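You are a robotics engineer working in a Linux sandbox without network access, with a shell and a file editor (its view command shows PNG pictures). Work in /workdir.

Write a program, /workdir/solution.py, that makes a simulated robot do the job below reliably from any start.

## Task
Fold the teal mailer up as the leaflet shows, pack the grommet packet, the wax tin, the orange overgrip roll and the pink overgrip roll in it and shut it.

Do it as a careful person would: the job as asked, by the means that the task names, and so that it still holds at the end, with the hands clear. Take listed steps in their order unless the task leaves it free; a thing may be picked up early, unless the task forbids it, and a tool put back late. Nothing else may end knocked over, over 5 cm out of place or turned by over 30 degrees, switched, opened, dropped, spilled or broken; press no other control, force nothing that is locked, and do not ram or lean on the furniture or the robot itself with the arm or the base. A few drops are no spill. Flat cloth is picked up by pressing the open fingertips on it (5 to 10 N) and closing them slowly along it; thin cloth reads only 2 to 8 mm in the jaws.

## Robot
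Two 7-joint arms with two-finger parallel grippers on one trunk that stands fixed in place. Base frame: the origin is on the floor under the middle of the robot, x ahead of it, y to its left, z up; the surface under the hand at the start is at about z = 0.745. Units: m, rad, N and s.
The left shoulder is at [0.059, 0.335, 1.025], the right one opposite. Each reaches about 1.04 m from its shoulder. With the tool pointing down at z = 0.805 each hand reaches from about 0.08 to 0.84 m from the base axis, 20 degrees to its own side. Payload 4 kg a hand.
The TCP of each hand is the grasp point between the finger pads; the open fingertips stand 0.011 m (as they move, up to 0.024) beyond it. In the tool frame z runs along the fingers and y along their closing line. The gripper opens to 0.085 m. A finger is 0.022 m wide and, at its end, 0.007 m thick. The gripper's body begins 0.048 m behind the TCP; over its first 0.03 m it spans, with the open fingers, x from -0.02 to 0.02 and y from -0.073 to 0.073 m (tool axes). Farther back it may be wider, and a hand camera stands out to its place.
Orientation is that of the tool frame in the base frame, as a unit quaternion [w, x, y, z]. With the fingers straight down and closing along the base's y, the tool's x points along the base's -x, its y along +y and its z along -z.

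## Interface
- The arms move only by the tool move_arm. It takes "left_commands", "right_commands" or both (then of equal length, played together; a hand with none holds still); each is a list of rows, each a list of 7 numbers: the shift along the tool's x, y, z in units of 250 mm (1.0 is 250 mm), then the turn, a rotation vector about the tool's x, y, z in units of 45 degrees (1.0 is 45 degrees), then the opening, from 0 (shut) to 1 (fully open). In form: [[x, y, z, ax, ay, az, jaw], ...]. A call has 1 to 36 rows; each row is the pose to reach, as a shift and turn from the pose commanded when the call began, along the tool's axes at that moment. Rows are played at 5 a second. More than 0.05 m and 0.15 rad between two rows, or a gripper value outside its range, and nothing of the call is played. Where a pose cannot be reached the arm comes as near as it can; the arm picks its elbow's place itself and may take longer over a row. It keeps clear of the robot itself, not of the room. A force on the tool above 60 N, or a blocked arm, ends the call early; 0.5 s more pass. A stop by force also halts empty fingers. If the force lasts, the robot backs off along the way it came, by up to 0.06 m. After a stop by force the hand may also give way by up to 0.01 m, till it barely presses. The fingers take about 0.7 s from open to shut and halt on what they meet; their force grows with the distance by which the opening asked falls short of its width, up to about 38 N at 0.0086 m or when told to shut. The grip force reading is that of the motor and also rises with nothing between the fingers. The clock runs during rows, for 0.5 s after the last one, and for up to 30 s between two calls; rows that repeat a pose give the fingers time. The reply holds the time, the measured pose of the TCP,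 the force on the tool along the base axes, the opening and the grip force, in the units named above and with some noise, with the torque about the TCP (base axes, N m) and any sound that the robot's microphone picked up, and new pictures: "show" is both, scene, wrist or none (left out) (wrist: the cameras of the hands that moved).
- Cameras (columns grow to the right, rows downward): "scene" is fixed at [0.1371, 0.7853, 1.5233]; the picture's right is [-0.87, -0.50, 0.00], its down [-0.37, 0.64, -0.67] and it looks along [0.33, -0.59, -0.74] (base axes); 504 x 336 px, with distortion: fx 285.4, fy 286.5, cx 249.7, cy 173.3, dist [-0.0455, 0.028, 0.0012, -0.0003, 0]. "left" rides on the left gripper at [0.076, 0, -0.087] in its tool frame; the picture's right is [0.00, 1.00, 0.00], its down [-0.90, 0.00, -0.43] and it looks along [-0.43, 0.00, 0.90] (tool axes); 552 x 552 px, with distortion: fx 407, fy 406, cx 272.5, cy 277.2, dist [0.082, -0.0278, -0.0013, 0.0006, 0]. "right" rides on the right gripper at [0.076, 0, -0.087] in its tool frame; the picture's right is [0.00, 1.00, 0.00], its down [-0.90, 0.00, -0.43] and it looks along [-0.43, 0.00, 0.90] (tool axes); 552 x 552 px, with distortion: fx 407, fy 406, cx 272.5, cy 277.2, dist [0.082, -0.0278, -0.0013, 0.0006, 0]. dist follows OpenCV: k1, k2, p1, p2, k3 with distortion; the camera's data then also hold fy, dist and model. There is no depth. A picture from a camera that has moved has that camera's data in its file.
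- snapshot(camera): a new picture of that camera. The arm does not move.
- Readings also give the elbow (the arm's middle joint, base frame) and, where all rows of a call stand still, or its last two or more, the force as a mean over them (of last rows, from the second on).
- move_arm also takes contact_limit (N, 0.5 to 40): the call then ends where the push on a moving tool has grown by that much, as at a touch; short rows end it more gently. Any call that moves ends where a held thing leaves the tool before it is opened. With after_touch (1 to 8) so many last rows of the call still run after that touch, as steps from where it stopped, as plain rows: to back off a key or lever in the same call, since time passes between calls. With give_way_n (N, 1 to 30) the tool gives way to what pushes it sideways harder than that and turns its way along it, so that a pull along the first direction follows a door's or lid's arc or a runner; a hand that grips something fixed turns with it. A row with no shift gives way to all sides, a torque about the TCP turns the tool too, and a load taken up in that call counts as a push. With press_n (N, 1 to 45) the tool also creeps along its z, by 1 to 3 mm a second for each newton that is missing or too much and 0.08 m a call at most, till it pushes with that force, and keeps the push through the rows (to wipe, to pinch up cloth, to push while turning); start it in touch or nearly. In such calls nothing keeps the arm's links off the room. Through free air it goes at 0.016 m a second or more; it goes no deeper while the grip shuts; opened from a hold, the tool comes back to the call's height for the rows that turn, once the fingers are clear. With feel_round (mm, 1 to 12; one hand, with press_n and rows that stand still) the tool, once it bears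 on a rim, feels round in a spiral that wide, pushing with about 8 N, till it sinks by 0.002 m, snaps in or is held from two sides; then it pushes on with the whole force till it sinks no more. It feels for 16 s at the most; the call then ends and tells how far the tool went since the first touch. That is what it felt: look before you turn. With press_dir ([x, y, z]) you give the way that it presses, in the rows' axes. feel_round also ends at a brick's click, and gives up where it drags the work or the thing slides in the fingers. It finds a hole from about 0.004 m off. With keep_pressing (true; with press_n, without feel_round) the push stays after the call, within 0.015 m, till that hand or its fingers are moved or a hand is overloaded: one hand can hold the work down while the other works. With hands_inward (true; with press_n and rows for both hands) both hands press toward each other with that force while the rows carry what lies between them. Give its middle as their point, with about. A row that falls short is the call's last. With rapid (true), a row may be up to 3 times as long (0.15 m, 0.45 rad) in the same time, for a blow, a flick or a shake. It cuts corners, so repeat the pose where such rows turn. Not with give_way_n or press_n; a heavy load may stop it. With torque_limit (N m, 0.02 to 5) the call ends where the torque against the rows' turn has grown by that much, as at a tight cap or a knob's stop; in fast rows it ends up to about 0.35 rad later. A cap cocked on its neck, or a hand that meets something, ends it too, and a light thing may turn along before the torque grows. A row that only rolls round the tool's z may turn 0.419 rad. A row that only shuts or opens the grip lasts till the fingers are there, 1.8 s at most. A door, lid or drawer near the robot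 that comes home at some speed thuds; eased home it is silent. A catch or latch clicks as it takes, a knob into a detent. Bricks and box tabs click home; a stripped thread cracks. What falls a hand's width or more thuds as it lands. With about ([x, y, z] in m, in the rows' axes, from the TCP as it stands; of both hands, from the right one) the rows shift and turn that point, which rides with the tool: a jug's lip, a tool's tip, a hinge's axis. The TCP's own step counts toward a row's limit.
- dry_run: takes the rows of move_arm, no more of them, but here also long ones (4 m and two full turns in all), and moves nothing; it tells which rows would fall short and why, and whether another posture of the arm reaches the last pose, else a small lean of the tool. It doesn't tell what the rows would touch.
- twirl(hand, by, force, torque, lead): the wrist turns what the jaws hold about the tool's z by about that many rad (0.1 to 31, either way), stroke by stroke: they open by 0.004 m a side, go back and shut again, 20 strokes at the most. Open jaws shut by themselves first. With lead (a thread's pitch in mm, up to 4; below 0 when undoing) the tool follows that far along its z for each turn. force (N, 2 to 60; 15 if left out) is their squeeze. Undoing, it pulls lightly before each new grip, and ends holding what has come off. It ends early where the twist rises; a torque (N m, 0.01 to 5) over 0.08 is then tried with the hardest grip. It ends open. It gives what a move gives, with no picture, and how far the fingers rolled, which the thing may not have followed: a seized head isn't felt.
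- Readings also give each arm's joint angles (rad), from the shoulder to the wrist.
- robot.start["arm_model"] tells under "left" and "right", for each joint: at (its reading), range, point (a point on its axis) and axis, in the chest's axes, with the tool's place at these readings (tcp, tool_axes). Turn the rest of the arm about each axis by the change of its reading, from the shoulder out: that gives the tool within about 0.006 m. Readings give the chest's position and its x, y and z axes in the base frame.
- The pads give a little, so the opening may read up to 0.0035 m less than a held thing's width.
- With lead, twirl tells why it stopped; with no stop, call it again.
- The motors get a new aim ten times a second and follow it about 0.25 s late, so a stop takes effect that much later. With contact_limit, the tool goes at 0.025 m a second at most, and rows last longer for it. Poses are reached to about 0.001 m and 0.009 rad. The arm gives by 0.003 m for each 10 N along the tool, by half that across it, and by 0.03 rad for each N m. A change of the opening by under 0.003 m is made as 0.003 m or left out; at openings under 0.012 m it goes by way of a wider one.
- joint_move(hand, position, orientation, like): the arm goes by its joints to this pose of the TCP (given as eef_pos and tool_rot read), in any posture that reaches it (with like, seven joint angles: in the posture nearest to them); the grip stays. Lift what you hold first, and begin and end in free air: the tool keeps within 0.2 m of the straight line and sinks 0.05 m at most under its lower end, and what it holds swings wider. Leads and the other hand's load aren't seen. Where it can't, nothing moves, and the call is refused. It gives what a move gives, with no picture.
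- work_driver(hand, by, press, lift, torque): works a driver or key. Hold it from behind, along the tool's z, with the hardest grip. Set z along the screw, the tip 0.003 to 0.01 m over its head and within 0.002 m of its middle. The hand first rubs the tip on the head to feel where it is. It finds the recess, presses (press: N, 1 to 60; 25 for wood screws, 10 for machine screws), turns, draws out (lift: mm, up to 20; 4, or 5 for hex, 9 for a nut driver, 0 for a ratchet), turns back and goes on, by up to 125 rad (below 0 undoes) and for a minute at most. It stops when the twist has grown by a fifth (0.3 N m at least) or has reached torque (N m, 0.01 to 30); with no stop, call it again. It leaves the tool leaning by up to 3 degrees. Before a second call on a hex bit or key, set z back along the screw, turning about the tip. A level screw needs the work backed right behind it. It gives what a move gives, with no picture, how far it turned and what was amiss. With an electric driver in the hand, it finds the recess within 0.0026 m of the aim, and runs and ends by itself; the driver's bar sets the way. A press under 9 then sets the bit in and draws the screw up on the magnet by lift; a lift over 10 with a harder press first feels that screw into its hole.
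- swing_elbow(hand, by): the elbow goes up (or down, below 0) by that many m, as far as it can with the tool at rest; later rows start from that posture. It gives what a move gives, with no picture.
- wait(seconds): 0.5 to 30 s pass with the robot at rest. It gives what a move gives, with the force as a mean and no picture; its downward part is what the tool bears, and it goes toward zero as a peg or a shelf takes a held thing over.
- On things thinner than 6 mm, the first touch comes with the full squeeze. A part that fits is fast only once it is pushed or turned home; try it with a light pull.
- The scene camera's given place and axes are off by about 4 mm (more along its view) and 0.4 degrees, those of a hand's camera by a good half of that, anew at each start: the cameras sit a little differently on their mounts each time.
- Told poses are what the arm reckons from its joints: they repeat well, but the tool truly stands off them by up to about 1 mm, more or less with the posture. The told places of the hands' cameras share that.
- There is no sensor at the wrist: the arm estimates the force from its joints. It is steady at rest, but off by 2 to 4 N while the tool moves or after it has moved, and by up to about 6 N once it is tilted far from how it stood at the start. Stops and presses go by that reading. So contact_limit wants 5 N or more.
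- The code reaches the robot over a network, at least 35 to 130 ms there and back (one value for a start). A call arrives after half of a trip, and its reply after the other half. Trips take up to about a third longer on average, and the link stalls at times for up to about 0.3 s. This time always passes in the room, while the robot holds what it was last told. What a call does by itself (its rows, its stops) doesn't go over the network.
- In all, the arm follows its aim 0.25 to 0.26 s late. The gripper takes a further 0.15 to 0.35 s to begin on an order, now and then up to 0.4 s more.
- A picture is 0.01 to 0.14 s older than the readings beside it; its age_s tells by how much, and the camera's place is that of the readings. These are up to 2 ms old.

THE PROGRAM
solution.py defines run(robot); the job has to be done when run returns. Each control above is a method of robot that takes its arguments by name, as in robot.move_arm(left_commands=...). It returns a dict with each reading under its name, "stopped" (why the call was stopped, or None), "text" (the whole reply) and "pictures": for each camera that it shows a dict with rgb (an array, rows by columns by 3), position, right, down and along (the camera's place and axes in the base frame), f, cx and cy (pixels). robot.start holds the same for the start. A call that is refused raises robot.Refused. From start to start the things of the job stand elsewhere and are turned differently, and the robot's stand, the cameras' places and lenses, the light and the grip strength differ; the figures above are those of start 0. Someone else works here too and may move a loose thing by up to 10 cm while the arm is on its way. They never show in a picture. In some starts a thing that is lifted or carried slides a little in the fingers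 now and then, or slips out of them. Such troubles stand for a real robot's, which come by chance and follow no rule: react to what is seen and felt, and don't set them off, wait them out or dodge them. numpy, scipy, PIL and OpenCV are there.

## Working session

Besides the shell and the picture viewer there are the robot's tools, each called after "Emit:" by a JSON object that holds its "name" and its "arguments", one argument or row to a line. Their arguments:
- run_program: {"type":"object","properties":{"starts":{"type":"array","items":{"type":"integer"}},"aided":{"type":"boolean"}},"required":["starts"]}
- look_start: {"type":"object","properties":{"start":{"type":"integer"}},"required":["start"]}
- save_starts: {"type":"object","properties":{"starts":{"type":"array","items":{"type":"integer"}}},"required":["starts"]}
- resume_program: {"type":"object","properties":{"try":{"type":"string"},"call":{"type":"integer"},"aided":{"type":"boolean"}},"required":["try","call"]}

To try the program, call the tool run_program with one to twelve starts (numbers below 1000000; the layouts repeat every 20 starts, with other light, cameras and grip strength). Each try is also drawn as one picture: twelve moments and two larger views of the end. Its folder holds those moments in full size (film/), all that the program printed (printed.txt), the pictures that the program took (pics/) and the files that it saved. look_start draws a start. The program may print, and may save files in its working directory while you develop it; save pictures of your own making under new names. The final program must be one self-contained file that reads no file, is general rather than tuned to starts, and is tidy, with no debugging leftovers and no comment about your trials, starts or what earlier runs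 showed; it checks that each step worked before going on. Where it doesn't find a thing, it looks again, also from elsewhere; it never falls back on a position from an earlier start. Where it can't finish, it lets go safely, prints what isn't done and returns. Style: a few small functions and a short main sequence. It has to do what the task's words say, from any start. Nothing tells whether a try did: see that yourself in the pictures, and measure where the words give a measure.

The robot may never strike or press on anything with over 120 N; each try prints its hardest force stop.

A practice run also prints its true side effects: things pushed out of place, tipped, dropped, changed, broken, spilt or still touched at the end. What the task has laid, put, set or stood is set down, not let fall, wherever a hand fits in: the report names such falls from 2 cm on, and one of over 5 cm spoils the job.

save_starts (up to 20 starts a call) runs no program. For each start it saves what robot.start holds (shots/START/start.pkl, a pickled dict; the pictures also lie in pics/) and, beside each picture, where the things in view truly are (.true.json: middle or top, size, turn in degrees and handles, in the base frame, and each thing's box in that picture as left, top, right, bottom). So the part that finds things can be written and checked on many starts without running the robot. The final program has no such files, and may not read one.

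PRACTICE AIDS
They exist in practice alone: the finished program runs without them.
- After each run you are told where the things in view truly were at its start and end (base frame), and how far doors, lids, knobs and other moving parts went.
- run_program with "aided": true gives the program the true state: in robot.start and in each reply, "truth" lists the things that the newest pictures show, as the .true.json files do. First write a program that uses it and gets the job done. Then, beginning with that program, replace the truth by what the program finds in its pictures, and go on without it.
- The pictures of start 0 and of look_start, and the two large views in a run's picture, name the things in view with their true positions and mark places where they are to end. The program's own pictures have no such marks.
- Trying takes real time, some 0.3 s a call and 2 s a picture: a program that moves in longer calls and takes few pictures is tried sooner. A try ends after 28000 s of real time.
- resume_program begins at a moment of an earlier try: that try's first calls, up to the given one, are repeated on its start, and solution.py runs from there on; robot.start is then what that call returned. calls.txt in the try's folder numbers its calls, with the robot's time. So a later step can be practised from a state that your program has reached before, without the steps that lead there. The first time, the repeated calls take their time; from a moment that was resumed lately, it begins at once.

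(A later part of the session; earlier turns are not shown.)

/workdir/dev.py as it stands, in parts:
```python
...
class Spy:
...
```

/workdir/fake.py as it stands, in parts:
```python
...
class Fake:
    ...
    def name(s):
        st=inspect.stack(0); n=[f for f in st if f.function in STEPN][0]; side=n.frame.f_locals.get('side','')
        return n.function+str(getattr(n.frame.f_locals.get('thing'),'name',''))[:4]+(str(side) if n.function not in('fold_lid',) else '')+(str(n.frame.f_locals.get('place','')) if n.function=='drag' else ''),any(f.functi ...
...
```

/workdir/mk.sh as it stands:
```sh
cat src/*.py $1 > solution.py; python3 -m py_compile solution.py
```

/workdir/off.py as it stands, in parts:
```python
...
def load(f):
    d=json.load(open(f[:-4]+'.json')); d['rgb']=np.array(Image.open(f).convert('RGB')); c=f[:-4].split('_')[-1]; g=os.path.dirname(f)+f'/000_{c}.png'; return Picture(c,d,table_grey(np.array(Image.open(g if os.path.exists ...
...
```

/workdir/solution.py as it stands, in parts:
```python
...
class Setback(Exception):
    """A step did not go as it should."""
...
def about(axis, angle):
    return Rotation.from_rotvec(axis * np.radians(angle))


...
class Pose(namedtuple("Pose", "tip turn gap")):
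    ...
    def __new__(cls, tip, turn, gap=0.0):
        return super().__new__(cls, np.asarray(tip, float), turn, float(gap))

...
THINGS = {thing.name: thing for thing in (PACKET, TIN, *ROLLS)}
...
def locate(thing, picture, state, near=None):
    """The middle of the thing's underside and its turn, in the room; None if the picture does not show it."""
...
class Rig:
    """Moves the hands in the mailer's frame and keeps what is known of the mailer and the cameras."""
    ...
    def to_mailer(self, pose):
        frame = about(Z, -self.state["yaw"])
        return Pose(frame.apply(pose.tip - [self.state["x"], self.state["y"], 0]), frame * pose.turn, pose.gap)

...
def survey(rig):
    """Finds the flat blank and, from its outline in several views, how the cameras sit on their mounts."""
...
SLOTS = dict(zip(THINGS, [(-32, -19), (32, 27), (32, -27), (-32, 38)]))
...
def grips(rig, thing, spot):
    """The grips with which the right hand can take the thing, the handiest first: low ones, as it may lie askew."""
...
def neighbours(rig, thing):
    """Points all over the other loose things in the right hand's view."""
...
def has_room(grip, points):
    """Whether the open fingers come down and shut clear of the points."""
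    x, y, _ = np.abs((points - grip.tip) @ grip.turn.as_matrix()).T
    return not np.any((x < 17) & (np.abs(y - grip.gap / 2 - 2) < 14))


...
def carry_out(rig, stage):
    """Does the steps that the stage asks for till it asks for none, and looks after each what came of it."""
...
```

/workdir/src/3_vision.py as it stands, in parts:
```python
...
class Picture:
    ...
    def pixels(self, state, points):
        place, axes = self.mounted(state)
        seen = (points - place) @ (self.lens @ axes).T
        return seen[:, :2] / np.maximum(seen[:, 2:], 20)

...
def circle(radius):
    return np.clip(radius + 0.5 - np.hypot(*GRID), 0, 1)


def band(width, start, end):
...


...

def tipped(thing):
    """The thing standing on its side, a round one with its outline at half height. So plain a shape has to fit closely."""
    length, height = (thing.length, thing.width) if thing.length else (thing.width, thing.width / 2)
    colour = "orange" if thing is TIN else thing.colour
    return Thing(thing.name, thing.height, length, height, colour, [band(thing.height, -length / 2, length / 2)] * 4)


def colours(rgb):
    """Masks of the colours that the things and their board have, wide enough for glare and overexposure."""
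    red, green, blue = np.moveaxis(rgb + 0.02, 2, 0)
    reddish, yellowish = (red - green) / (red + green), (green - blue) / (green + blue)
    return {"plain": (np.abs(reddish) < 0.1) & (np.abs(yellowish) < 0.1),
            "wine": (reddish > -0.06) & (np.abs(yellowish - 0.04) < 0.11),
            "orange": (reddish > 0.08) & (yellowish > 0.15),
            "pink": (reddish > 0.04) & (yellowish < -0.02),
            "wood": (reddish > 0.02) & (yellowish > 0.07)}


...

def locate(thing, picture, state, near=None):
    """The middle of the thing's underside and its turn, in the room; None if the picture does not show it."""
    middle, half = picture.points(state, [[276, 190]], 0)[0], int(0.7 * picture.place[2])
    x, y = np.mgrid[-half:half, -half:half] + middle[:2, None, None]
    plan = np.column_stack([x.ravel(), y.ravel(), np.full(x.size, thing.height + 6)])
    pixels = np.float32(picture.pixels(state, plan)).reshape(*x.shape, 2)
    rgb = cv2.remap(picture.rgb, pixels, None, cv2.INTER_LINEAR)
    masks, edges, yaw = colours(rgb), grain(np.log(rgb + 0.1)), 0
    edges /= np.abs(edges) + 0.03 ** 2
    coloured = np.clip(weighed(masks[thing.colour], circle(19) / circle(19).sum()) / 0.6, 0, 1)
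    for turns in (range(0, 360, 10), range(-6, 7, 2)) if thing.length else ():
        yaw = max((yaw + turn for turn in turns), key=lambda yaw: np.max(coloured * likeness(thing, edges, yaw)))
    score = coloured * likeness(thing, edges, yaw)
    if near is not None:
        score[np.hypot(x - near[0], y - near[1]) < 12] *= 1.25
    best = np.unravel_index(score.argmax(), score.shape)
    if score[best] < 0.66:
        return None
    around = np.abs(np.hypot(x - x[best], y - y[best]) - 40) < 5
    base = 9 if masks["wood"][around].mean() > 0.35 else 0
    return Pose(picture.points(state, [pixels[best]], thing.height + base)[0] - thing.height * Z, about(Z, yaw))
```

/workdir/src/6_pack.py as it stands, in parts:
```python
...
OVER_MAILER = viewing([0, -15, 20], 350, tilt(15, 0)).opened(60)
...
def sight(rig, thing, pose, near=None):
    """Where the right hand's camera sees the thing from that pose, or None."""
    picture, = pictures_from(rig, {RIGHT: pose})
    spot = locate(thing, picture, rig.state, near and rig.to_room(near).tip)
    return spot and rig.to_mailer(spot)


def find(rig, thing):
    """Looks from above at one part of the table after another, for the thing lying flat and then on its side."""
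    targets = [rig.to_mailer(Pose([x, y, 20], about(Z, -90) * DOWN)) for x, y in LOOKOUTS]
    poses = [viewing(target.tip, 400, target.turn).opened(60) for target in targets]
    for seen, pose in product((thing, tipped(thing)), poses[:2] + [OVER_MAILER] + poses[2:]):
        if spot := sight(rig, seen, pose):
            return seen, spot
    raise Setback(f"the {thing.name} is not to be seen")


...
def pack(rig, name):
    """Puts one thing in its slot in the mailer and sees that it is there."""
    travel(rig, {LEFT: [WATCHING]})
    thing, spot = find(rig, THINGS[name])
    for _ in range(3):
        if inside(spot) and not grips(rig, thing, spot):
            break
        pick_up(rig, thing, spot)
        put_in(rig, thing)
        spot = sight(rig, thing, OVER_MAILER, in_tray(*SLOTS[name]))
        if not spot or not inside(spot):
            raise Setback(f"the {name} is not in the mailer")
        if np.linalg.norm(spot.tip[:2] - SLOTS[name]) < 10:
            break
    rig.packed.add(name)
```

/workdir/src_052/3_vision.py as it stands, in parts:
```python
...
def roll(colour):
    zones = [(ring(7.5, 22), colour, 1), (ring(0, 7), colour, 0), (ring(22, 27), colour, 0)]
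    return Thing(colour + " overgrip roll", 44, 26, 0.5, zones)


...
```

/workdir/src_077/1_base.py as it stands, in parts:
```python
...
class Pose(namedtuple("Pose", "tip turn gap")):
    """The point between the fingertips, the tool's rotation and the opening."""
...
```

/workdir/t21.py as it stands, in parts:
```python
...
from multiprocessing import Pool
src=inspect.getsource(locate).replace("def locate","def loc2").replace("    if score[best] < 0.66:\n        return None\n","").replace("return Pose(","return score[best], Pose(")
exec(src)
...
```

View /tmp/picks.png

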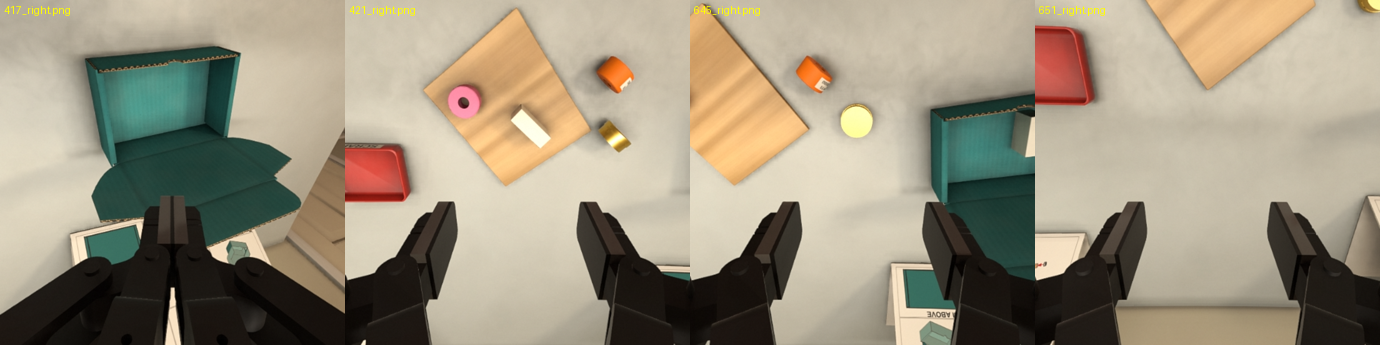

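```bash
cd /workdir; grep -H "put_in.*left the tool" runs/0{5,6,7}*/log.txt | cut -c6-130 | sed 's/log.txt//; s/d\[.*stopped in//; s/(right.*//' ; grep -H "'pack'.*left the tool" runs/074*/printed.txt | cut -c6-80; cat tab.py | head -20
```

```text
058_start0/:#337 put_in:1010 R[341 -23  52]  row 8 
058_start4/:#496 put_in:1010 R[ 337 -120   52]  row 13 
058_start4/:#540 put_in:1010 R[ 466 -107   52]  row 6 
063_start6/:#357 put_in:1028 R[175 -27  52]  row 14 
063_start6/:#401 put_in:1028 R[175 -26  52]  row 18 
067_start12/:#333 put_in:1022 R[251 -33  52]  row 6 
074_start1000/printed.txt:Setback in 'pack': stopped in row 10 (right hand)
074_start1021/printed.txt:Setback in 'pack': stopped in row 11 (right hand)
074_start1084/printed.txt:Setback in 'pack': stopped in row 14 (right hand)
074_start1084/printed.txt:Setback in 'pack': stopped in row 13 (right hand)
074_start1126/printed.txt:Setback in 'pack': stopped in row 13 (right hand)
074_start1147/printed.txt:Setback in 'pack': stopped in row 5 (right hand):
import json,numpy as np,pickle
for i in range(20):
    T={}
    for c in ['scene','left','right']:
        for t in json.load(open(f'shots/{i}/pics/000_{c}.true.json'))['things']: T[t['name']]=t
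    m=T['teal mailer']
    s=pickle.load(open(f'shots/{i}/start.pkl','rb'))
    print(i,m['centre'],m['size'],m['yaw'],'| board',T.get('order board',{}).get('centre'),T.get('order board',{}).get('yaw'))
    print('    ',[ (n[:4],T[n]['centre'][:2],T[n]['yaw']) for n in ['grommet packet','wax tin','orange overgrip roll','pink overgrip roll'] if n in T])
names={}
for i in range(20):
    T={}
    for c in ['scene','left','right']:
        for t in json.load(open(f'shots/{i}/pics/000_{c}.true.json'))['things']: T[t['name']]=t
    m=T['teal mailer']; a=np.radians(m['yaw']); R=np.array([[np.cos(a),np.sin(a)],[-np.sin(a),np.cos(a)]])
    for n,t in T.items():
        if 'pivot' in t:
            f=lambda p:R@(np.array(p[:2])-m['centre'][:2])*1000
            names.setdefault(n,[]).append(np.r_[f(t['centre']),f(t['pivot']),f(t['handles'][0]) if 'handles' in t else [0,0],t['shut_open']])
        elif n not in names: names[n]=None
```

```bash
cd /workdir && sh mk.sh && cat > t22.py <<'E'
from solution import *
import json
fr=about(Z,82); tot=[]; 
for i in range(20):
    T={}
    for c in ['scene','left','right']:
        for t in json.load(open(f'shots/{i}/pics/000_{c}.true.json'))['things']: T[t['name']]=t
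    if not all(n in T for n in THINGS): print(i,'missing'); continue
    P={n:fr.apply([1000*T[n]['centre'][0]-440,1000*T[n]['centre'][1]-240,0])[:2] for n in THINGS}
    out=[]
    for k,n in enumerate(THINGS):
        a,b=P[n],np.array([175,SLOTS[n][1]]); pts=np.linspace(a,b,100)
        d=np.min([np.linalg.norm(pts-P[m],axis=1) for m in list(THINGS)[k+1:]]+[np.full(100,999)],axis=0)
        out.append((round((d<24).mean(),2),round((d<46).mean(),2)))
    tot+=out; print(i,[f'{a}/{b}' for a,b in out],[int(np.linalg.norm(P[n]-[175,0])) for n in THINGS])
print(np.mean(tot,axis=0))
E
python3 t22.py
```

```text
0 ['0.0/0.0', '0.0/0.0', '0.0/0.0', '0.0/0.0'] [203, 261, 290, 333]
1 ['0.12/0.28', '0.13/0.31', '0.0/0.0', '0.0/0.0'] [302, 269, 220, 174]
2 ['0.0/0.26', '0.12/0.31', '0.0/0.0', '0.0/0.0'] [272, 266, 177, 166]
3 ['0.16/0.31', '0.0/0.0', '0.0/0.23', '0.0/0.0'] [307, 224, 317, 237]
4 ['0.0/0.0', '0.0/0.0', '0.0/0.0', '0.0/0.0'] [295, 273, 389, 373]
5 ['0.0/0.0', '0.0/0.0', '0.0/0.0', '0.0/0.0'] [245, 284, 341, 370]
6 ['0.0/0.0', '0.0/0.0', '0.0/0.0', '0.0/0.0'] [181, 251, 256, 310]
7 ['0.13/0.42', '0.0/0.0', '0.0/0.39', '0.0/0.0'] [205, 128, 196, 114]
8 ['0.0/0.0', '0.0/0.0', '0.0/0.0', '0.0/0.0'] [247, 317, 200, 282]
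9 ['0.0/0.14', '0.12/0.23', '0.0/0.0', '0.0/0.0'] [335, 380, 249, 308]
10 ['0.0/0.0', '0.0/0.0', '0.0/0.0', '0.0/0.0'] [341, 415, 303, 385]
11 ['0.0/0.0', '0.0/0.0', '0.0/0.0', '0.0/0.0'] [202, 215, 302, 311]
12 ['0.17/0.42', '0.0/0.0', '0.0/0.34', '0.0/0.0'] [206, 128, 202, 121]
13 ['0.0/0.0', '0.0/0.0', '0.0/0.0', '0.0/0.0'] [179, 174, 276, 273]
14 ['0.0/0.0', '0.0/0.0', '0.0/0.0', '0.0/0.0'] [208, 290, 247, 320]
15 ['0.12/0.34', '0.0/0.0', '0.11/0.35', '0.0/0.0'] [245, 168, 236, 153]
16 ['0.0/0.0', '0.0/0.0', '0.0/0.0', '0.0/0.0'] [240, 209, 329, 308]
17 ['0.11/0.23', '0.0/0.2', '0.0/0.0', '0.0/0.0'] [375, 399, 277, 310]
18 ['0.15/0.29', '0.0/0.3', '0.0/0.0', '0.0/0.0'] [298, 258, 225, 168]
19 ['0.0/0.0', '0.0/0.0', '0.0/0.0', '0.0/0.0'] [199, 178, 291, 278]
[0.018    0.066875]
```

```bash
cd /workdir && cp runs/077_start2180/pics/000_* runs/079_start2180/pics/ 2>/dev/null; cat > t23.py <<'E'
from off import *
import inspect
exec(inspect.getsource(locate).replace("def locate","def loc2").replace("    if score[best] < 0.66:\n        return None\n","").replace("return Pose(","return score[best], coloured[best], Pose("))
st=json.load(open('st2180.json'))
for k in (421,424,437):
    p=load(f'runs/079_start2180/pics/{k}_right.png')
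    for t in (TIN,ROLLS[0]):
        sc,c,s=loc2(tipped(t),p,st); print(k,t.name,round(float(sc),2),round(float(c),2),s.tip.round(),round(np.degrees(s.turn.as_rotvec()[2])))
print(about(Z,-82).apply([[265,-53,0],[267,-141,0]])+[439,239,0])
E
python3 t23.py
```

```text
421 wax tin 0.38 0.62 [424. -31.   0.] 136
421 orange overgrip roll 0.56 1.0 [336. -42.   0.] 140
424 wax tin 0.3 0.88 [428. -37.   0.] -46
424 orange overgrip roll 0.55 1.0 [339. -45.   0.] 138
437 wax tin 0.22 0.63 [424. -33.   0.] 140
437 orange overgrip roll 0.15 0.68 [425. -31.   0.] 130
[[423.4 -30.8   0. ]
 [336.5 -45.    0. ]]
```

```bash
cd /workdir && python3 - <<'E'
p='src/3_vision.py'; s=open(p).read()
a=s.index("\n\ndef tipped"); b=s.index("\n\ndef colours")
s=s[:a]+'''
# How they look when they have tipped over. A shape that is listed more than once has to fit more closely.
TIPPED = [Thing(PACKET.name, 22, 60, 40, "plain", [band(22, -30, 30)] * 4),
          Thing(TIN.name, 49, None, 21, "gold", [circle(24.3)] * 2, [circle(8)]),
          *(Thing(roll.name, 26, 44, 22, roll.colour, [band(26, -22, 22)] * 2) for roll in ROLLS)]
'''+s[b:]
s=s.replace('''            "orange": (''','''            "gold": (reddish < 0.2) & (yellowish > 0.15),
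            "orange": (''')
open(p,'w').write(s)
p='src/6_pack.py'; s=open(p).read()
def rep(a,b):
    global s
    assert s.count(a)==1,(a,s.count(a)); s=s.replace(a,b)
rep("def find(rig, thing):","def find(rig, name):")
rep("for the thing lying flat and then on its side","for the thing as it should lie and then for it tipped over")
rep('''    for seen, pose in product((thing, tipped(thing)), poses[:2] + [OVER_MAILER] + poses[2:]):
        if spot := sight(rig, seen, pose):
            return seen, spot
    raise Setback(f"the {thing.name} is not to be seen")''','''    for thing, pose in product([THINGS[name], *TIPPED], poses[:2] + [OVER_MAILER] + poses[2:]):
        if thing.name == name and (spot := sight(rig, thing, pose)):
            return thing, spot
    rig.attempts[name] += 1
    raise Setback(f"the {name} is not to be seen")''')
rep("find(rig, THINGS[name])","find(rig, name)")
open(p,'w').write(s)
E
sh mk.sh; sed -n '/^Thing =/,/^def grain/p' solution.py; cat > t23.py <<'E'
from off import *
import inspect
exec(inspect.getsource(locate).replace("def locate","def loc2").replace("    if score[best] < 0.66:\n        return None\n","").replace("return Pose(","return score[best], coloured[best], Pose("))
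st=json.load(open('st2180.json'))
for r,k in [('079_start2180',k) for k in (421,469,473,476,479,482,489)]+[('077_start2180',k) for k in (322,356,402,470)]+[('074_start1189',355),('074_start1000',376)]:
    p=load(f'runs/{r}/pics/{k}_right.png')
    print(r,k,*[(t.name[:4],round(float(sc),2),round(float(c),2),s.tip.round()) for t in TIPPED[1:] for sc,c,s in [loc2(t,p,st)]])
E
python3 t23.py; grep -n "==look" runs/079_start2180/log.txt | cut -c1-40; head -3 runs/079_start2180/calls.txt; wc -l runs/079_start2180/calls.txt
```

```text
Thing = namedtuple("Thing", "name width length height colour has lacks", defaults=[()])
GRID = np.mgrid[-44:45, -44:45]


def circle(radius):
    return np.clip(radius + 0.5 - np.hypot(*GRID), 0, 1)


def band(width, start, end):
    return (np.abs(GRID[0]) <= width / 2) & (GRID[1] >= start) & (GRID[1] <= end)


# A thing is known by the colour of its top and by the shapes that the top has and lacks. A round one has no length.
PACKET = Thing("grommet packet", 40, 60, 22, "plain", [band(40, -30, 14), band(40, 15, 30)])
TIN = Thing("wax tin", 49, None, 21, "wine", [circle(20.7), circle(24.3)], [circle(8)])
ROLLS = [Thing(colour + " overgrip roll", 44, None, 26, colour, [circle(22), circle(8)]) for colour in ("orange", "pink")]
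THINGS = {thing.name: thing for thing in (PACKET, TIN, *ROLLS)}

# How they look when they have tipped over. A shape that is listed more than once has to fit more closely.
TIPPED = [Thing(PACKET.name, 22, 60, 40, "plain", [band(22, -30, 30)] * 4),
          Thing(TIN.name, 49, None, 21, "gold", [circle(24.3)] * 2, [circle(8)]),
          *(Thing(roll.name, 26, 44, 22, roll.colour, [band(26, -22, 22)] * 2) for roll in ROLLS)]


def colours(rgb):
    """Masks of the colours that the things and their board have, wide enough for glare and overexposure."""
    red, green, blue = np.moveaxis(rgb + 0.02, 2, 0)
    reddish, yellowish = (red - green) / (red + green), (green - blue) / (green + blue)
    return {"plain": (np.abs(reddish) < 0.1) & (np.abs(yellowish) < 0.1),
            "wine": (reddish > -0.06) & (np.abs(yellowish - 0.04) < 0.11),
            "gold": (reddish < 0.2) & (yellowish > 0.15),
            "orange": (reddish > 0.08) & (yellowish > 0.15),
            "pink": (reddish > 0.04) & (yellowish < -0.02),
            "wood": (reddish > 0.02) & (yellowish > 0.07)}


def grain(image):
079_start2180 421 ('wax ', 0.29, 0.84, array([417., -39.,   0.])) ('oran', 0.75, 1.0, array([336., -42.,   0.])) ('pink', 0.44, 1.0, array([ 365., -254.,    9.]))
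079_start2180 469 ('wax ', 0.04, 0.23, array([398.,  21.,   0.])) ('oran', 0.01, 0.02, array([399.,  47.,   0.])) ('pink', 0.0, 0.0, array([208.,   5.,   0.]))
079_start2180 473 ('wax ', 0.88, 1.0, array([402.,  14.,   0.])) ('oran', 0.76, 1.0, array([336., -42.,   0.])) ('pink', 0.44, 1.0, array([ 365., -253.,    9.]))
079_start2180 476 ('wax ', 0.53, 0.65, array([403.,  13.,   0.])) ('oran', 0.74, 1.0, array([338., -45.,   0.])) ('pink', 0.0, 0.0, array([ 117., -263.,    0.]))
079_start2180 479 ('wax ', 0.01, 0.02, array([400., 149.,   0.])) ('oran', 0.0, 0.01, array([404., 162.,   0.])) ('pink', 0.0, 0.0, array([183.,   4.,   0.]))
079_start2180 482 ('wax ', 0.06, 0.37, array([407.,  -1.,   0.])) ('oran', 0.09, 0.2, array([429.,  -9.,   0.])) ('pink', 0.0, 0.0, array([ 277., -482.,    0.]))
079_start2180 489 ('wax ', 0.06, 0.22, array([ 439., -185.,    9.])) ('oran', 0.14, 0.31, array([ 438., -193.,    9.])) ('pink', 0.0, 0.0, array([ 277., -282.,    0.]))
077_start2180 322 ('wax ', 0.23, 0.42, array([ 442., -198.,    9.])) ('oran', 0.46, 1.0, array([ 317., -187.,    9.])) ('pink', 0.44, 1.0, array([ 366., -254.,    9.]))
077_start2180 356 ('wax ', 0.3, 1.0, array([ 410., -231.,    9.])) ('oran', 0.48, 1.0, array([ 415., -227.,    9.])) ('pink', 0.5, 1.0, array([ 367., -254.,    9.]))
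077_start2180 402 ('wax ', 0.38, 1.0, array([ 288., -184.,    9.])) ('oran', 0.56, 1.0, array([ 304., -188.,    9.])) ('pink', 0.37, 0.93, array([ 366., -239.,    9.]))
077_start2180 470 ('wax ', 0.29, 0.44, array([466., 208.,   0.])) ('oran', 0.5, 1.0, array([414., 204.,   0.])) ('pink', 0.49, 1.0, array([479., 275.,   0.]))
074_start1189 355 ('wax ', 0.23, 0.43, array([ 332., -280.,    9.])) ('oran', 0.46, 1.0, array([ 381., -174.,    9.])) ('pink', 0.46, 1.0, array([ 300., -198.,    9.]))
074_start1000 376 ('wax ', 0.31, 0.39, array([ 474., -111.,    0.])) ('oran', 0.46, 1.0, array([ 321., -188.,    9.])) ('pink', 0.45, 1.0, array([ 371., -254.,    9.]))
2:==look #8 t=555 cpu=0.4 TRUE x=439 y=2
15:==look #24 t=595 cpu=0.4 TRUE x=439 y
28:==look #40 t=637 cpu=0.4 TRUE x=439 y
64:==look #90 t=727 cpu=0.4 TRUE x=439 y
101:==look #144 t=829 cpu=0.4 TRUE x=439
138:==look #198 t=931 cpu=0.4 TRUE x=439
175:==look #252 t=1033 cpu=0.4 TRUE x=43
212:==look #306 t=1133 cpu=0.4 TRUE x=43
1 1.2 s joint_move
2 3.1 s joint_move
3 6.1 s move_arm
634 runs/079_start2180/calls.txt
```

```bash
cd /workdir && sed -i 's/"gold": (reddish < 0.2) \& (yellowish > 0.15),/"gold": yellowish > 0.15,/' src/3_vision.py && sh mk.sh && python3 t23.py | cut -c1-75; sed -n 414,419p runs/079_start2180/calls.txt; sh mk.sh dev.py; cat >> solution.py <<E
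RESUME = $(cat st2180.json)
MAXSET = 4; PACKED = ['grommet packet']
def run(robot):
    rig = Rig(Spy(robot)); survey(rig)
    with suppress(SystemExit):
        carry_out(rig, packing); carry_out(rig, shutting)
E
```

```text
079_start2180 421 ('wax ', 0.43, 1.0, array([336., -54.,   0.])) ('oran', 0
079_start2180 469 ('wax ', 0.04, 0.23, array([398.,  21.,   0.])) ('oran', 
079_start2180 473 ('wax ', 0.88, 1.0, array([402.,  14.,   0.])) ('oran', 0
079_start2180 476 ('wax ', 0.68, 1.0, array([335., -39.,   0.])) ('oran', 0
079_start2180 479 ('wax ', 0.01, 0.02, array([400., 149.,   0.])) ('oran', 
079_start2180 482 ('wax ', 0.06, 0.37, array([407.,  -1.,   0.])) ('oran', 
079_start2180 489 ('wax ', 0.06, 0.22, array([ 439., -185.,    9.])) ('oran
077_start2180 322 ('wax ', 0.78, 1.0, array([ 322., -182.,    9.])) ('oran'
077_start2180 356 ('wax ', 0.4, 0.69, array([ 439., -197.,    9.])) ('oran'
077_start2180 402 ('wax ', 0.62, 1.0, array([ 319., -186.,    9.])) ('oran'
077_start2180 470 ('wax ', 0.77, 1.0, array([416., 205.,   0.])) ('oran', 0
074_start1189 355 ('wax ', 0.77, 1.0, array([ 382., -171.,    9.])) ('oran'
074_start1000 376 ('wax ', 0.78, 1.0, array([ 326., -183.,    9.])) ('oran'
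414 725.7 s move_arm
415 726.5 s joint_move
416 727.4 s joint_move
417 727.5 s snapshot
418 727.6 s snapshot
419 729.4 s move_arm
```

Emit:
{"name": "resume_program", "arguments": {
  "try": "079_start2180",
  "call": 418,
  "aided": true
}}

```text
start 2180: the program ran to its end; ended at 1043 s after 208 calls; force stops 0; side effects: none; picture: runs/080_start2180/film.png
truly, at the start (base frame, m): teal mailer middle [0.356, 0.292, 0.746], turned -71.0 degrees; grommet packet middle [0.403, -0.127, 0.765], turned -50.0 degrees; teal mailer inside top [0.36, 0.293, 0.748], turned -71.0 degrees; wax tin middle [0.453, -0.195, 0.764], turned -54.0 degrees; orange overgrip roll middle [0.322, -0.187, 0.767], turned -54.0 degrees; pink overgrip roll middle [0.372, -0.254, 0.767], turned -34.0 degrees; teal mailer right back ear middle [0.49, 0.2, 0.746], turned to 0.0 degrees (shut 90.0, open 0.0); teal mailer right lid wing middle [0.579, 0.246, 0.746], turned to 0.0 degrees (shut 90.0, open 0.0); teal mailer back wall middle [0.449, 0.323, 0.746], turned to -0.0 degrees (shut 90.0, open 0.0); teal mailer right outer wall middle [0.4, 0.164, 0.746], turned to 0.0 degrees (shut 90.0, open 0.0); teal mailer lid middle [0.54, 0.355, 0.746], turned to 0.0 degrees (shut 90.0, open 0.0); teal mailer right wall top middle [0.411, 0.131, 0.746], turned to 0.0 degrees (shut 90.0, open 0.0); teal mailer right inner wall middle [0.422, 0.098, 0.746], turned to 0.0 degrees (shut 90.0, open 0.0); teal mailer tuck flap middle [0.628, 0.385, 0.746], turned to -0.0 degrees (shut 90.0, open 0.0); teal mailer right front ear middle [0.307, 0.137, 0.746], turned to -0.0 degrees (shut 90.0, open 0.0); order board middle [0.389, -0.19, 0.749], turned -54.0 degrees
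truly, at the end (base frame, m): teal mailer middle [0.544, 0.166, 0.746], turned -86.0 degrees; teal mailer right wall top middle [0.55, 0.066, 0.809], turned to 93.1 degrees (shut 90.0, open 0.0); teal mailer left wall top middle [0.537, 0.266, 0.809], turned to 91.1 degrees (shut 90.0, open 0.0); teal mailer right lid wing middle [0.549, 0.073, 0.785], turned to 89.0 degrees (shut 90.0, open 0.0); teal mailer right front ear middle [0.513, 0.063, 0.777], turned to 89.6 degrees (shut 90.0, open 0.0); teal mailer left lid wing middle [0.537, 0.258, 0.785], turned to 89.0 degrees (shut 90.0, open 0.0); teal mailer left front ear middle [0.501, 0.263, 0.777], turned to 89.6 degrees (shut 90.0, open 0.0); teal mailer lid middle [0.544, 0.166, 0.809], turned to 89.5 degrees (shut 90.0, open 0.0); teal mailer right outer wall middle [0.551, 0.062, 0.778], turned to 89.6 degrees (shut 90.0, open 0.0); teal mailer right inner wall middle [0.55, 0.07, 0.778], turned to 86.3 degrees (shut 90.0, open 0.0); teal mailer left outer wall middle [0.537, 0.269, 0.778], turned to 89.6 degrees (shut 90.0, open 0.0); teal mailer left inner wall middle [0.538, 0.262, 0.778], turned to 88.2 degrees (shut 90.0, open 0.0); teal mailer tuck flap middle [0.48, 0.162, 0.78], turned to 90.1 degrees (shut 90.0, open 0.0); teal mailer front wall middle [0.477, 0.161, 0.778], turned to 89.2 degrees (shut 90.0, open 0.0); teal mailer back wall middle [0.61, 0.17, 0.778], turned to 91.2 degrees (shut 90.0, open 0.0); mailer leaflet middle [0.798, 0.293, 0.878], turned -91.0 degrees
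truly, parts that move: teal mailer right back ear turns from 90 (shut) to 0 (open) degrees: 0 at the start, 0 to 0 on the way, 0 at the end; teal mailer right lid wing turns from 90 (shut) to 0 (open) degrees: 0 at the start, 0 to 90.2 on the way, 89 at the end; teal mailer back wall turns from 90 (shut) to 0 (open) degrees: -0 at the start, -0 to 91.2 on the way, 91.2 at the end; teal mailer right outer wall turns from 90 (shut) to 0 (open) degrees: 0 at the start, 0 to 89.6 on the way, 89.6 at the end; teal mailer lid turns from 90 (shut) to 0 (open) degrees: 0 at the start, -2.4 to 89.5 on the way, 89.5 at the end; teal mailer right wall top turns from 90 (shut) to 0 (open) degrees: 0 at the start, 0 to 93.8 on the way, 93.1 at the end; teal mailer right inner wall turns from 90 (shut) to 0 (open) degrees: 0 at the start, 0 to 86.3 on the way, 86.3 at the end; teal mailer tuck flap turns from 90 (shut) to 0 (open) degrees: -0 at the start, -0 to 114.4 on the way, 90.1 at the end
```

```bash
cd /workdir && cat runs/080_start2180/printed.txt; grep -E "items|~~sight|pick_up:1021|set_down:103[0-7]" runs/080_start2180/log.txt | grep -v "None true" | cut -c1-170; python3 - <<'E'
from off import *
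for k in (473,476,482):
    p=load(f'runs/079_start2180/pics/{k}_right.png'); st=json.load(open('st2180.json'))
    for name,pt in (('tin',[402,13,21]),('roll',[336,-43,44])):
        u=p.pixels(st,np.array([pt]))[0].astype(int)
        if 0<=u.min() and u.max()<552:
            c=p.rgb[u[1]-8:u[1]+8,u[0]-8:u[0]+8].reshape(-1,3)+.02; r,g,b=np.median(c,axis=0); print(k,name,u,round((r-g)/(r+g),2),round((g-b)/(g+b),2))
E
```

```text
   items grommet -32,-16,23 y-82 t90 | wax 219,-68,10 y53 t180
~~sight #36 wax tin (array([402.8,  14. ,   0. ]), 0) true [402, 13, 10, -29.0, 180] err [0.8 1.  0.5]
~~sight #40 wax tin (array([397.,  15.,   0.]), 0) true [402, 13, 10, -29.0, 180] err [-5.   2.   0.5]
#43 pick_up:1021 R[217 -74   8] d[ 0.3 -0.3  1.8] g48 F[ 0 -1  0]
#48 set_down:1036 R[32 27 11] d[-0.2 -0.3  3.8] g48 F[ 1 -2  5]
~~sight #53 wax tin (array([478.2, 214.5,   0. ]), 0) true [477, 213, 13, -19.0, 180] err [ 1.2  1.5 -2.5]
   items grommet -32,-16,23 y-95 t90 | wax 31,34,13 y63 t180 | orange 267,-141,20 y130 t90 | pink 479,-136,22 y48 t0
~~sight #86 orange overgrip roll (array([335.9, -42.1,   0. ]), 140) true [337, -45, 20, 48.0, 90] err [-1.1  2.9 -9. ]
~~sight #90 orange overgrip roll (array([337.6, -44.1,   0. ]), -40) true [337, -45, 20, 48.0, 90] err [ 0.6  0.9 -9. ]
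#93 pick_up:1021 R[ 267 -140    6] d[0.1 0.1 0.5] g24 F[ 1 -1  0]
#98 set_down:1036 R[ 32 -27  10] d[0.1 0.3 2.6] g24 F[ 1 -3  4]
~~sight #103 orange overgrip roll (array([419.3, 207. ,   0. ]), 100) true [419, 204, 23, -172.0, 90] err [  0.3   3.  -12. ]
   items grommet -32,-16,23 y259 t90 | wax 31,34,13 y63 t180 | orange 32,-25,23 y-90 t90 | pink 479,-136,22 y48 t0
~~sight #112 pink overgrip roll (array([ 371.6, -253.3,    9. ]), 0) true [371, -254, 22, -34.0, 0] err [0.6 0.7 0. ]
~~sight #116 pink overgrip roll (array([ 370.8, -252.3,    9. ]), 0) true [371, -254, 22, -34.0, 0] err [-0.2  1.7  0. ]
#119 pick_up:1021 R[ 478 -136   16] d[-0.3 -0.1  0.9] g39 F[ 1 -1 -1]
#124 set_down:1036 R[-32  38  10] d[0.1 0.1 2.8] g39 F[ 1 -1  4]
~~sight #129 pink overgrip roll (array([477.4, 279.2,   0. ]), 0) true [476, 277, 16, 23.0, 0] err [ 1.4  2.2 -3. ]
   items grommet -32,-16,23 y-95 t90 | wax 31,34,13 y63 t180 | orange 32,-25,23 y-90 t90 | pink -32,42,16 y105 t0
   items grommet -32,-15,23 y264 t90 | wax 31,34,13 y63 t180 | orange 32,-24,23 y-90 t90 | pink -33,42,16 y105 t0
   items grommet -32,-20,23 y-68 t90 | wax 32,30,13 y63 t180 | orange 33,-29,23 y-89 t90 | pink -33,43,16 y105 t0
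   items grommet -31,-20,23 y-67 t90 | wax 32,30,13 y63 t180 | orange 32,-29,23 y-90 t90 | pink -32,42,16 y104 t0
   items grommet -31,-20,23 y-67 t90 | wax 32,30,13 y63 t180 | orange 32,-29,23 y-90 t90 | pink -32,42,16 y104 t0
473 tin [476 195] 0.05 0.32
473 roll [438 123] 0.3 0.39
476 tin [265 195] -0.03 0.14
476 roll [196 123] 0.3 0.4
```

```bash
cd /workdir && sed -i 's/"gold": yellowish > 0.15,/"gold": (reddish < 0.2) \& (yellowish > 0.08),/' src/3_vision.py && sh mk.sh && python3 t23.py | cut -c1-70; sed -n '/^# -* packing/,/^def follow_mailer/p' solution.py; awk 'length>130' solution.py; python3 -m pyflakes solution.py 2>&1 | head
```

```text
079_start2180 421 ('wax ', 0.36, 1.0, array([407., -99.,   9.])) ('ora
079_start2180 469 ('wax ', 0.09, 0.25, array([381., 340.,   0.])) ('or
079_start2180 473 ('wax ', 0.88, 1.0, array([402.,  14.,   0.])) ('ora
079_start2180 476 ('wax ', 0.87, 1.0, array([400.,  14.,   0.])) ('ora
079_start2180 479 ('wax ', 0.07, 0.18, array([400., 149.,   0.])) ('or
079_start2180 482 ('wax ', 0.32, 1.0, array([ 436., -230.,    9.])) ('
079_start2180 489 ('wax ', 0.35, 0.94, array([847., 200.,   0.])) ('or
077_start2180 322 ('wax ', 0.34, 1.0, array([686.,  24.,   0.])) ('ora
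077_start2180 356 ('wax ', 0.33, 1.0, array([ 379., -117.,    0.])) ('
077_start2180 402 ('wax ', 0.38, 1.0, array([ 288., -184.,    9.])) ('
077_start2180 470 ('wax ', 0.29, 0.46, array([464., 211.,   0.])) ('or
074_start1189 355 ('wax ', 0.29, 0.56, array([ 333., -279.,    9.])) (
074_start1000 376 ('wax ', 0.31, 0.42, array([ 473., -111.,    0.])) (
# ---------------------------------------------------------------- packing

SLOTS = dict(zip(THINGS, [(-32, -19), (32, 27), (32, -27), (-32, 38)]))
LOOKOUTS = [(400, -180), (400, 20), (560, -200), (300, -300), (560, 0), (280, 0), (480, -400)]
OVER_MAILER = viewing([0, -15, 20], 350, tilt(15, 0)).opened(60)
WATCHING = viewing([0, 20, 50], 430, tilt(-40, -12, X - 0.6 * Y))
RIGHT_SHOULDER = np.array([59, -335, 1025 - TABLE])


def sight(rig, thing, pose, near=None):
    """Where the right hand's camera sees the thing from that pose, or None."""
    picture, = pictures_from(rig, {RIGHT: pose})
    spot = locate(thing, picture, rig.state, near and rig.to_room(near).tip)
    return spot and rig.to_mailer(spot)


def find(rig, name):
    """Looks from above at one part of the table after another, for the thing as it should lie and then for it tipped over."""
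    targets = [rig.to_mailer(Pose([x, y, 20], about(Z, -90) * DOWN)) for x, y in LOOKOUTS]
    poses = [viewing(target.tip, 400, target.turn).opened(60) for target in targets]
    for thing, pose in product([THINGS[name], *TIPPED], poses[:2] + [OVER_MAILER] + poses[2:]):
        if thing.name == name and (spot := sight(rig, thing, pose)):
            return thing, spot
    rig.attempts[name] += 1
    raise Setback(f"the {name} is not to be seen")


def inside(spot):
    return np.all(np.abs(spot.tip[:2]) < [93, 65])


def in_tray(x, y, gap=0):
    """A grip on the mailer's floor, leaning so that the hand clears both the front wall and the lid."""
    return Pose([x, y, 10], tilt(0, -np.interp(y, [-43, -27, 38], [0, 3, 17])), gap)


def grips(rig, thing, spot):
    """The grips with which the right hand can take the thing, the handiest first: low ones, as it may lie askew."""
    gap, yaw = thing.width + 22, np.degrees(spot.turn.as_rotvec()[2])
    if inside(spot):
        fits = abs(spot.tip[0]) < 42 and (not thing.length or abs(sin(yaw)) < 0.4)
        return [in_tray(*spot.tip[:2], gap - 10)] if fits else []
    turns = [(yaw + 165) % 180 - 165] if thing.length else [-10, -55, -100, -145]
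    poses = [Pose(spot.tip + 6 * Z, about(Z, turn) * in_tray(*SLOTS[thing.name]).turn, gap) for turn in turns]
    return [pose for pose in poses if 265 < np.linalg.norm(rig.to_room(pose.backed(334)).tip - RIGHT_SHOULDER) < 725]


def neighbours(rig, thing):
    """Points all over the other loose things in the right hand's view."""
    picture, points = rig.picture("right"), np.empty((0, 3))
    for other in THINGS.values():
        if other.name not in {thing.name, *rig.packed} and (spot := locate(other, picture, rig.state)):
            spot, (x, y) = rig.to_mailer(spot), GRID[:, sum(other.has) > 0.5]
            points = np.vstack([points, spot.tip + spot.turn.apply(np.column_stack([x, y, np.full_like(x, 15)]))])
    return points


def has_room(grip, points):
    """Whether the open fingers come down and shut clear of the points."""
    x, y, _ = np.abs((points - grip.tip) @ grip.turn.as_matrix()).T
    return not np.any((x < 17) & (np.abs(y - grip.gap / 2 - 2) < 14))


def holds_thing(rig, thing):
    return thing.width - 10 < rig.measured(RIGHT).gap < thing.width + 8


def pick_up(rig, thing, spot):
    """Takes the thing, after a close look has shown that it is still there. Each new attempt comes from another side."""
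    attempt, rig.attempts[thing.name] = rig.attempts[thing.name], rig.attempts[thing.name] + 1
    others = neighbours(rig, thing)
    for _ in range(4):
        if not (choice := [grip for grip in grips(rig, thing, spot) if has_room(grip, others) or attempt > 3]):
            raise Setback(f"the fingers can't get at the {thing.name}")
        grip = choice[attempt % len(choice)]
        last, spot = spot, sight(rig, thing, grip.backed(90), spot)
        if not spot:
            raise Setback(f"the {thing.name} is no longer where it was")
        if np.linalg.norm(spot.tip - last.tip) < 12:
            break
    choice = grips(rig, thing, spot) or [grip]
    grip = min(choice, key=lambda pose: (pose.turn.inv() * grip.turn).magnitude())
    rig.go(RIGHT, grip.backed(60), grip.backed(28))
    rig.go(RIGHT, grip, step=5, contact_limit=10)
    if rig.measured(RIGHT).tip[2] > max(grip.tip[2] + 4, 16):
        rig.go(RIGHT, grip.backed(90), step=15)
        raise Setback(f"something is in the way at the {thing.name}")
    rig.gripping = True
    rig.go(RIGHT, *[rig.aimed(RIGHT).opened(thing.width - 12)] * 2)
    if not holds_thing(rig, thing):
        raise Setback(f"the fingers missed the {thing.name}")


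def follow_mailer(rig):
python3.13: No module named pyflakes
```

```bash
cd /workdir && cat > t24.py <<'E'
from off import *
class R: pass
def rigfor(st):
    r=Rig.__new__(Rig); r.state=st; r.packed=set(); return r
st=json.load(open('st2180.json')); r=rigfor(st); p=load('runs/077_start2180/pics/352_right.png'); r.picture=lambda c:p
for t in THINGS.values():
    s=r.to_mailer(locate(t,p,st)); o=neighbours(r,t); print(t.name,[has_room(g,o) for g in grips(r,t,s)])
import solution
for i in range(20):
    T={}
    for c in ['scene','left','right']:
        for t in json.load(open(f'shots/{i}/pics/000_{c}.true.json'))['things']: T[t['name']]=t
    solution.locate=lambda th,p,st,near=None: Pose([1000*T[th.name]['centre'][0],1000*T[th.name]['centre'][1],9],about(Z,T[th.name]['yaw']))
    r=rigfor(st); r.picture=lambda c:None; out=[]
    for t in THINGS.values():
        s=r.to_mailer(solution.locate(t,0,0)); o=neighbours(r,t); out.append(''.join('+' if has_room(g,o) else '-' for g in grips(r,t,s))); r.packed.add(t.name)
    print(i,*out,end=' | ')
E
python3 t24.py; cp solution.py final_081.py; rm -rf src_081; cp -r src src_081; grep -c "dev logging" solution.py
```

```text
grommet packet [False]
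wax tin [False, True, False, False]
orange overgrip roll [True, True, True, True]
pink overgrip roll [True, True, True]
0 + ++++ ++++ +++ | 1 + ++++ ++++ ++++ | 2 + ++++ ++++ ++++ | 3 + ++++ ++++ ++++ | 4 + ++++ + +++ | 5 + ++++ ++++ ++++ | 6 + ++++ ++++ +++ | 7 + ++++ ++++ ++++ | 8 + +++ ++++ +++ | 9 + ++ ++++ +++ | 10 + ++++ ++++ ++ | 11 + ++++ ++++ ++++ | 12 + ++++ ++++ ++++ | 13 + ++++ ++++ ++++ | 14 + +++ ++++ +++ | 15 + ++++ ++++ ++++ | 16 + ++++ +++ +++ | 17 + ++++ ++++ ++++ | 18 + ++++ ++++ ++++ | 19 + ++++ ++++ ++++ | 0
```

```bash
cd /workdir && cat > t25.py <<'E'
from off import *
r=Rig.__new__(Rig); r.state=json.load(open('st2180.json'))
for i in range(20):
    T={}
    for c in ['scene','left','right']:
        for t in json.load(open(f'shots/{i}/pics/000_{c}.true.json'))['things']: T[t['name']]=t
    b=T['order board']; out=[]
    for t in THINGS.values():
        n=bad=0
        for u in np.linspace(-1,1,7):
            for v in np.linspace(-1,1,7):
                p=about(Z,b['yaw']).apply([u*(500*b['size'][0]-15),v*(500*b['size'][1]-15),0])+[1000*b['centre'][0],1000*b['centre'][1],9]
                if np.linalg.norm(p[:2]-1000*np.array(T[t.name]['centre'][:2]))>100: continue
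                n+=1; bad+=not grips(r,t,r.to_mailer(Pose(p,about(Z,T[t.name]['yaw']))))
        out.append(f'{bad}/{n}')
    print(i,b['centre'][:2],out)
E
python3 t25.py; grep -n "^def \|^class \|    def " kin.py
```

```text
0 [0.389, -0.19] ['0/27', '0/27', '0/27', '0/27']
1 [0.487, -0.172] ['0/27', '0/28', '0/27', '0/27']
2 [0.481, -0.151] ['0/27', '0/27', '0/27', '0/27']
3 [0.404, -0.193] ['1/27', '0/28', '0/27', '0/27']
4 [0.345, -0.239] ['2/29', '0/27', '5/27', '0/27']
5 [0.474, -0.239] ['0/28', '0/27', '0/27', '0/27']
4:def rm(a,t):
6:class Arm:
7:    def __init__(s,h):
11:    def fk(s,q):
16:    def ik(s,q,p,R,n=40,gain=0.15):
31:    def follow(s,q,p,R):Traceback (most recent call last):
  File "/workdir/t25.py", line 7, in <module>
    b=T['order board']; out=[]
      ~^^^^^^^^^^^^^^^
KeyError: 'order board'
```

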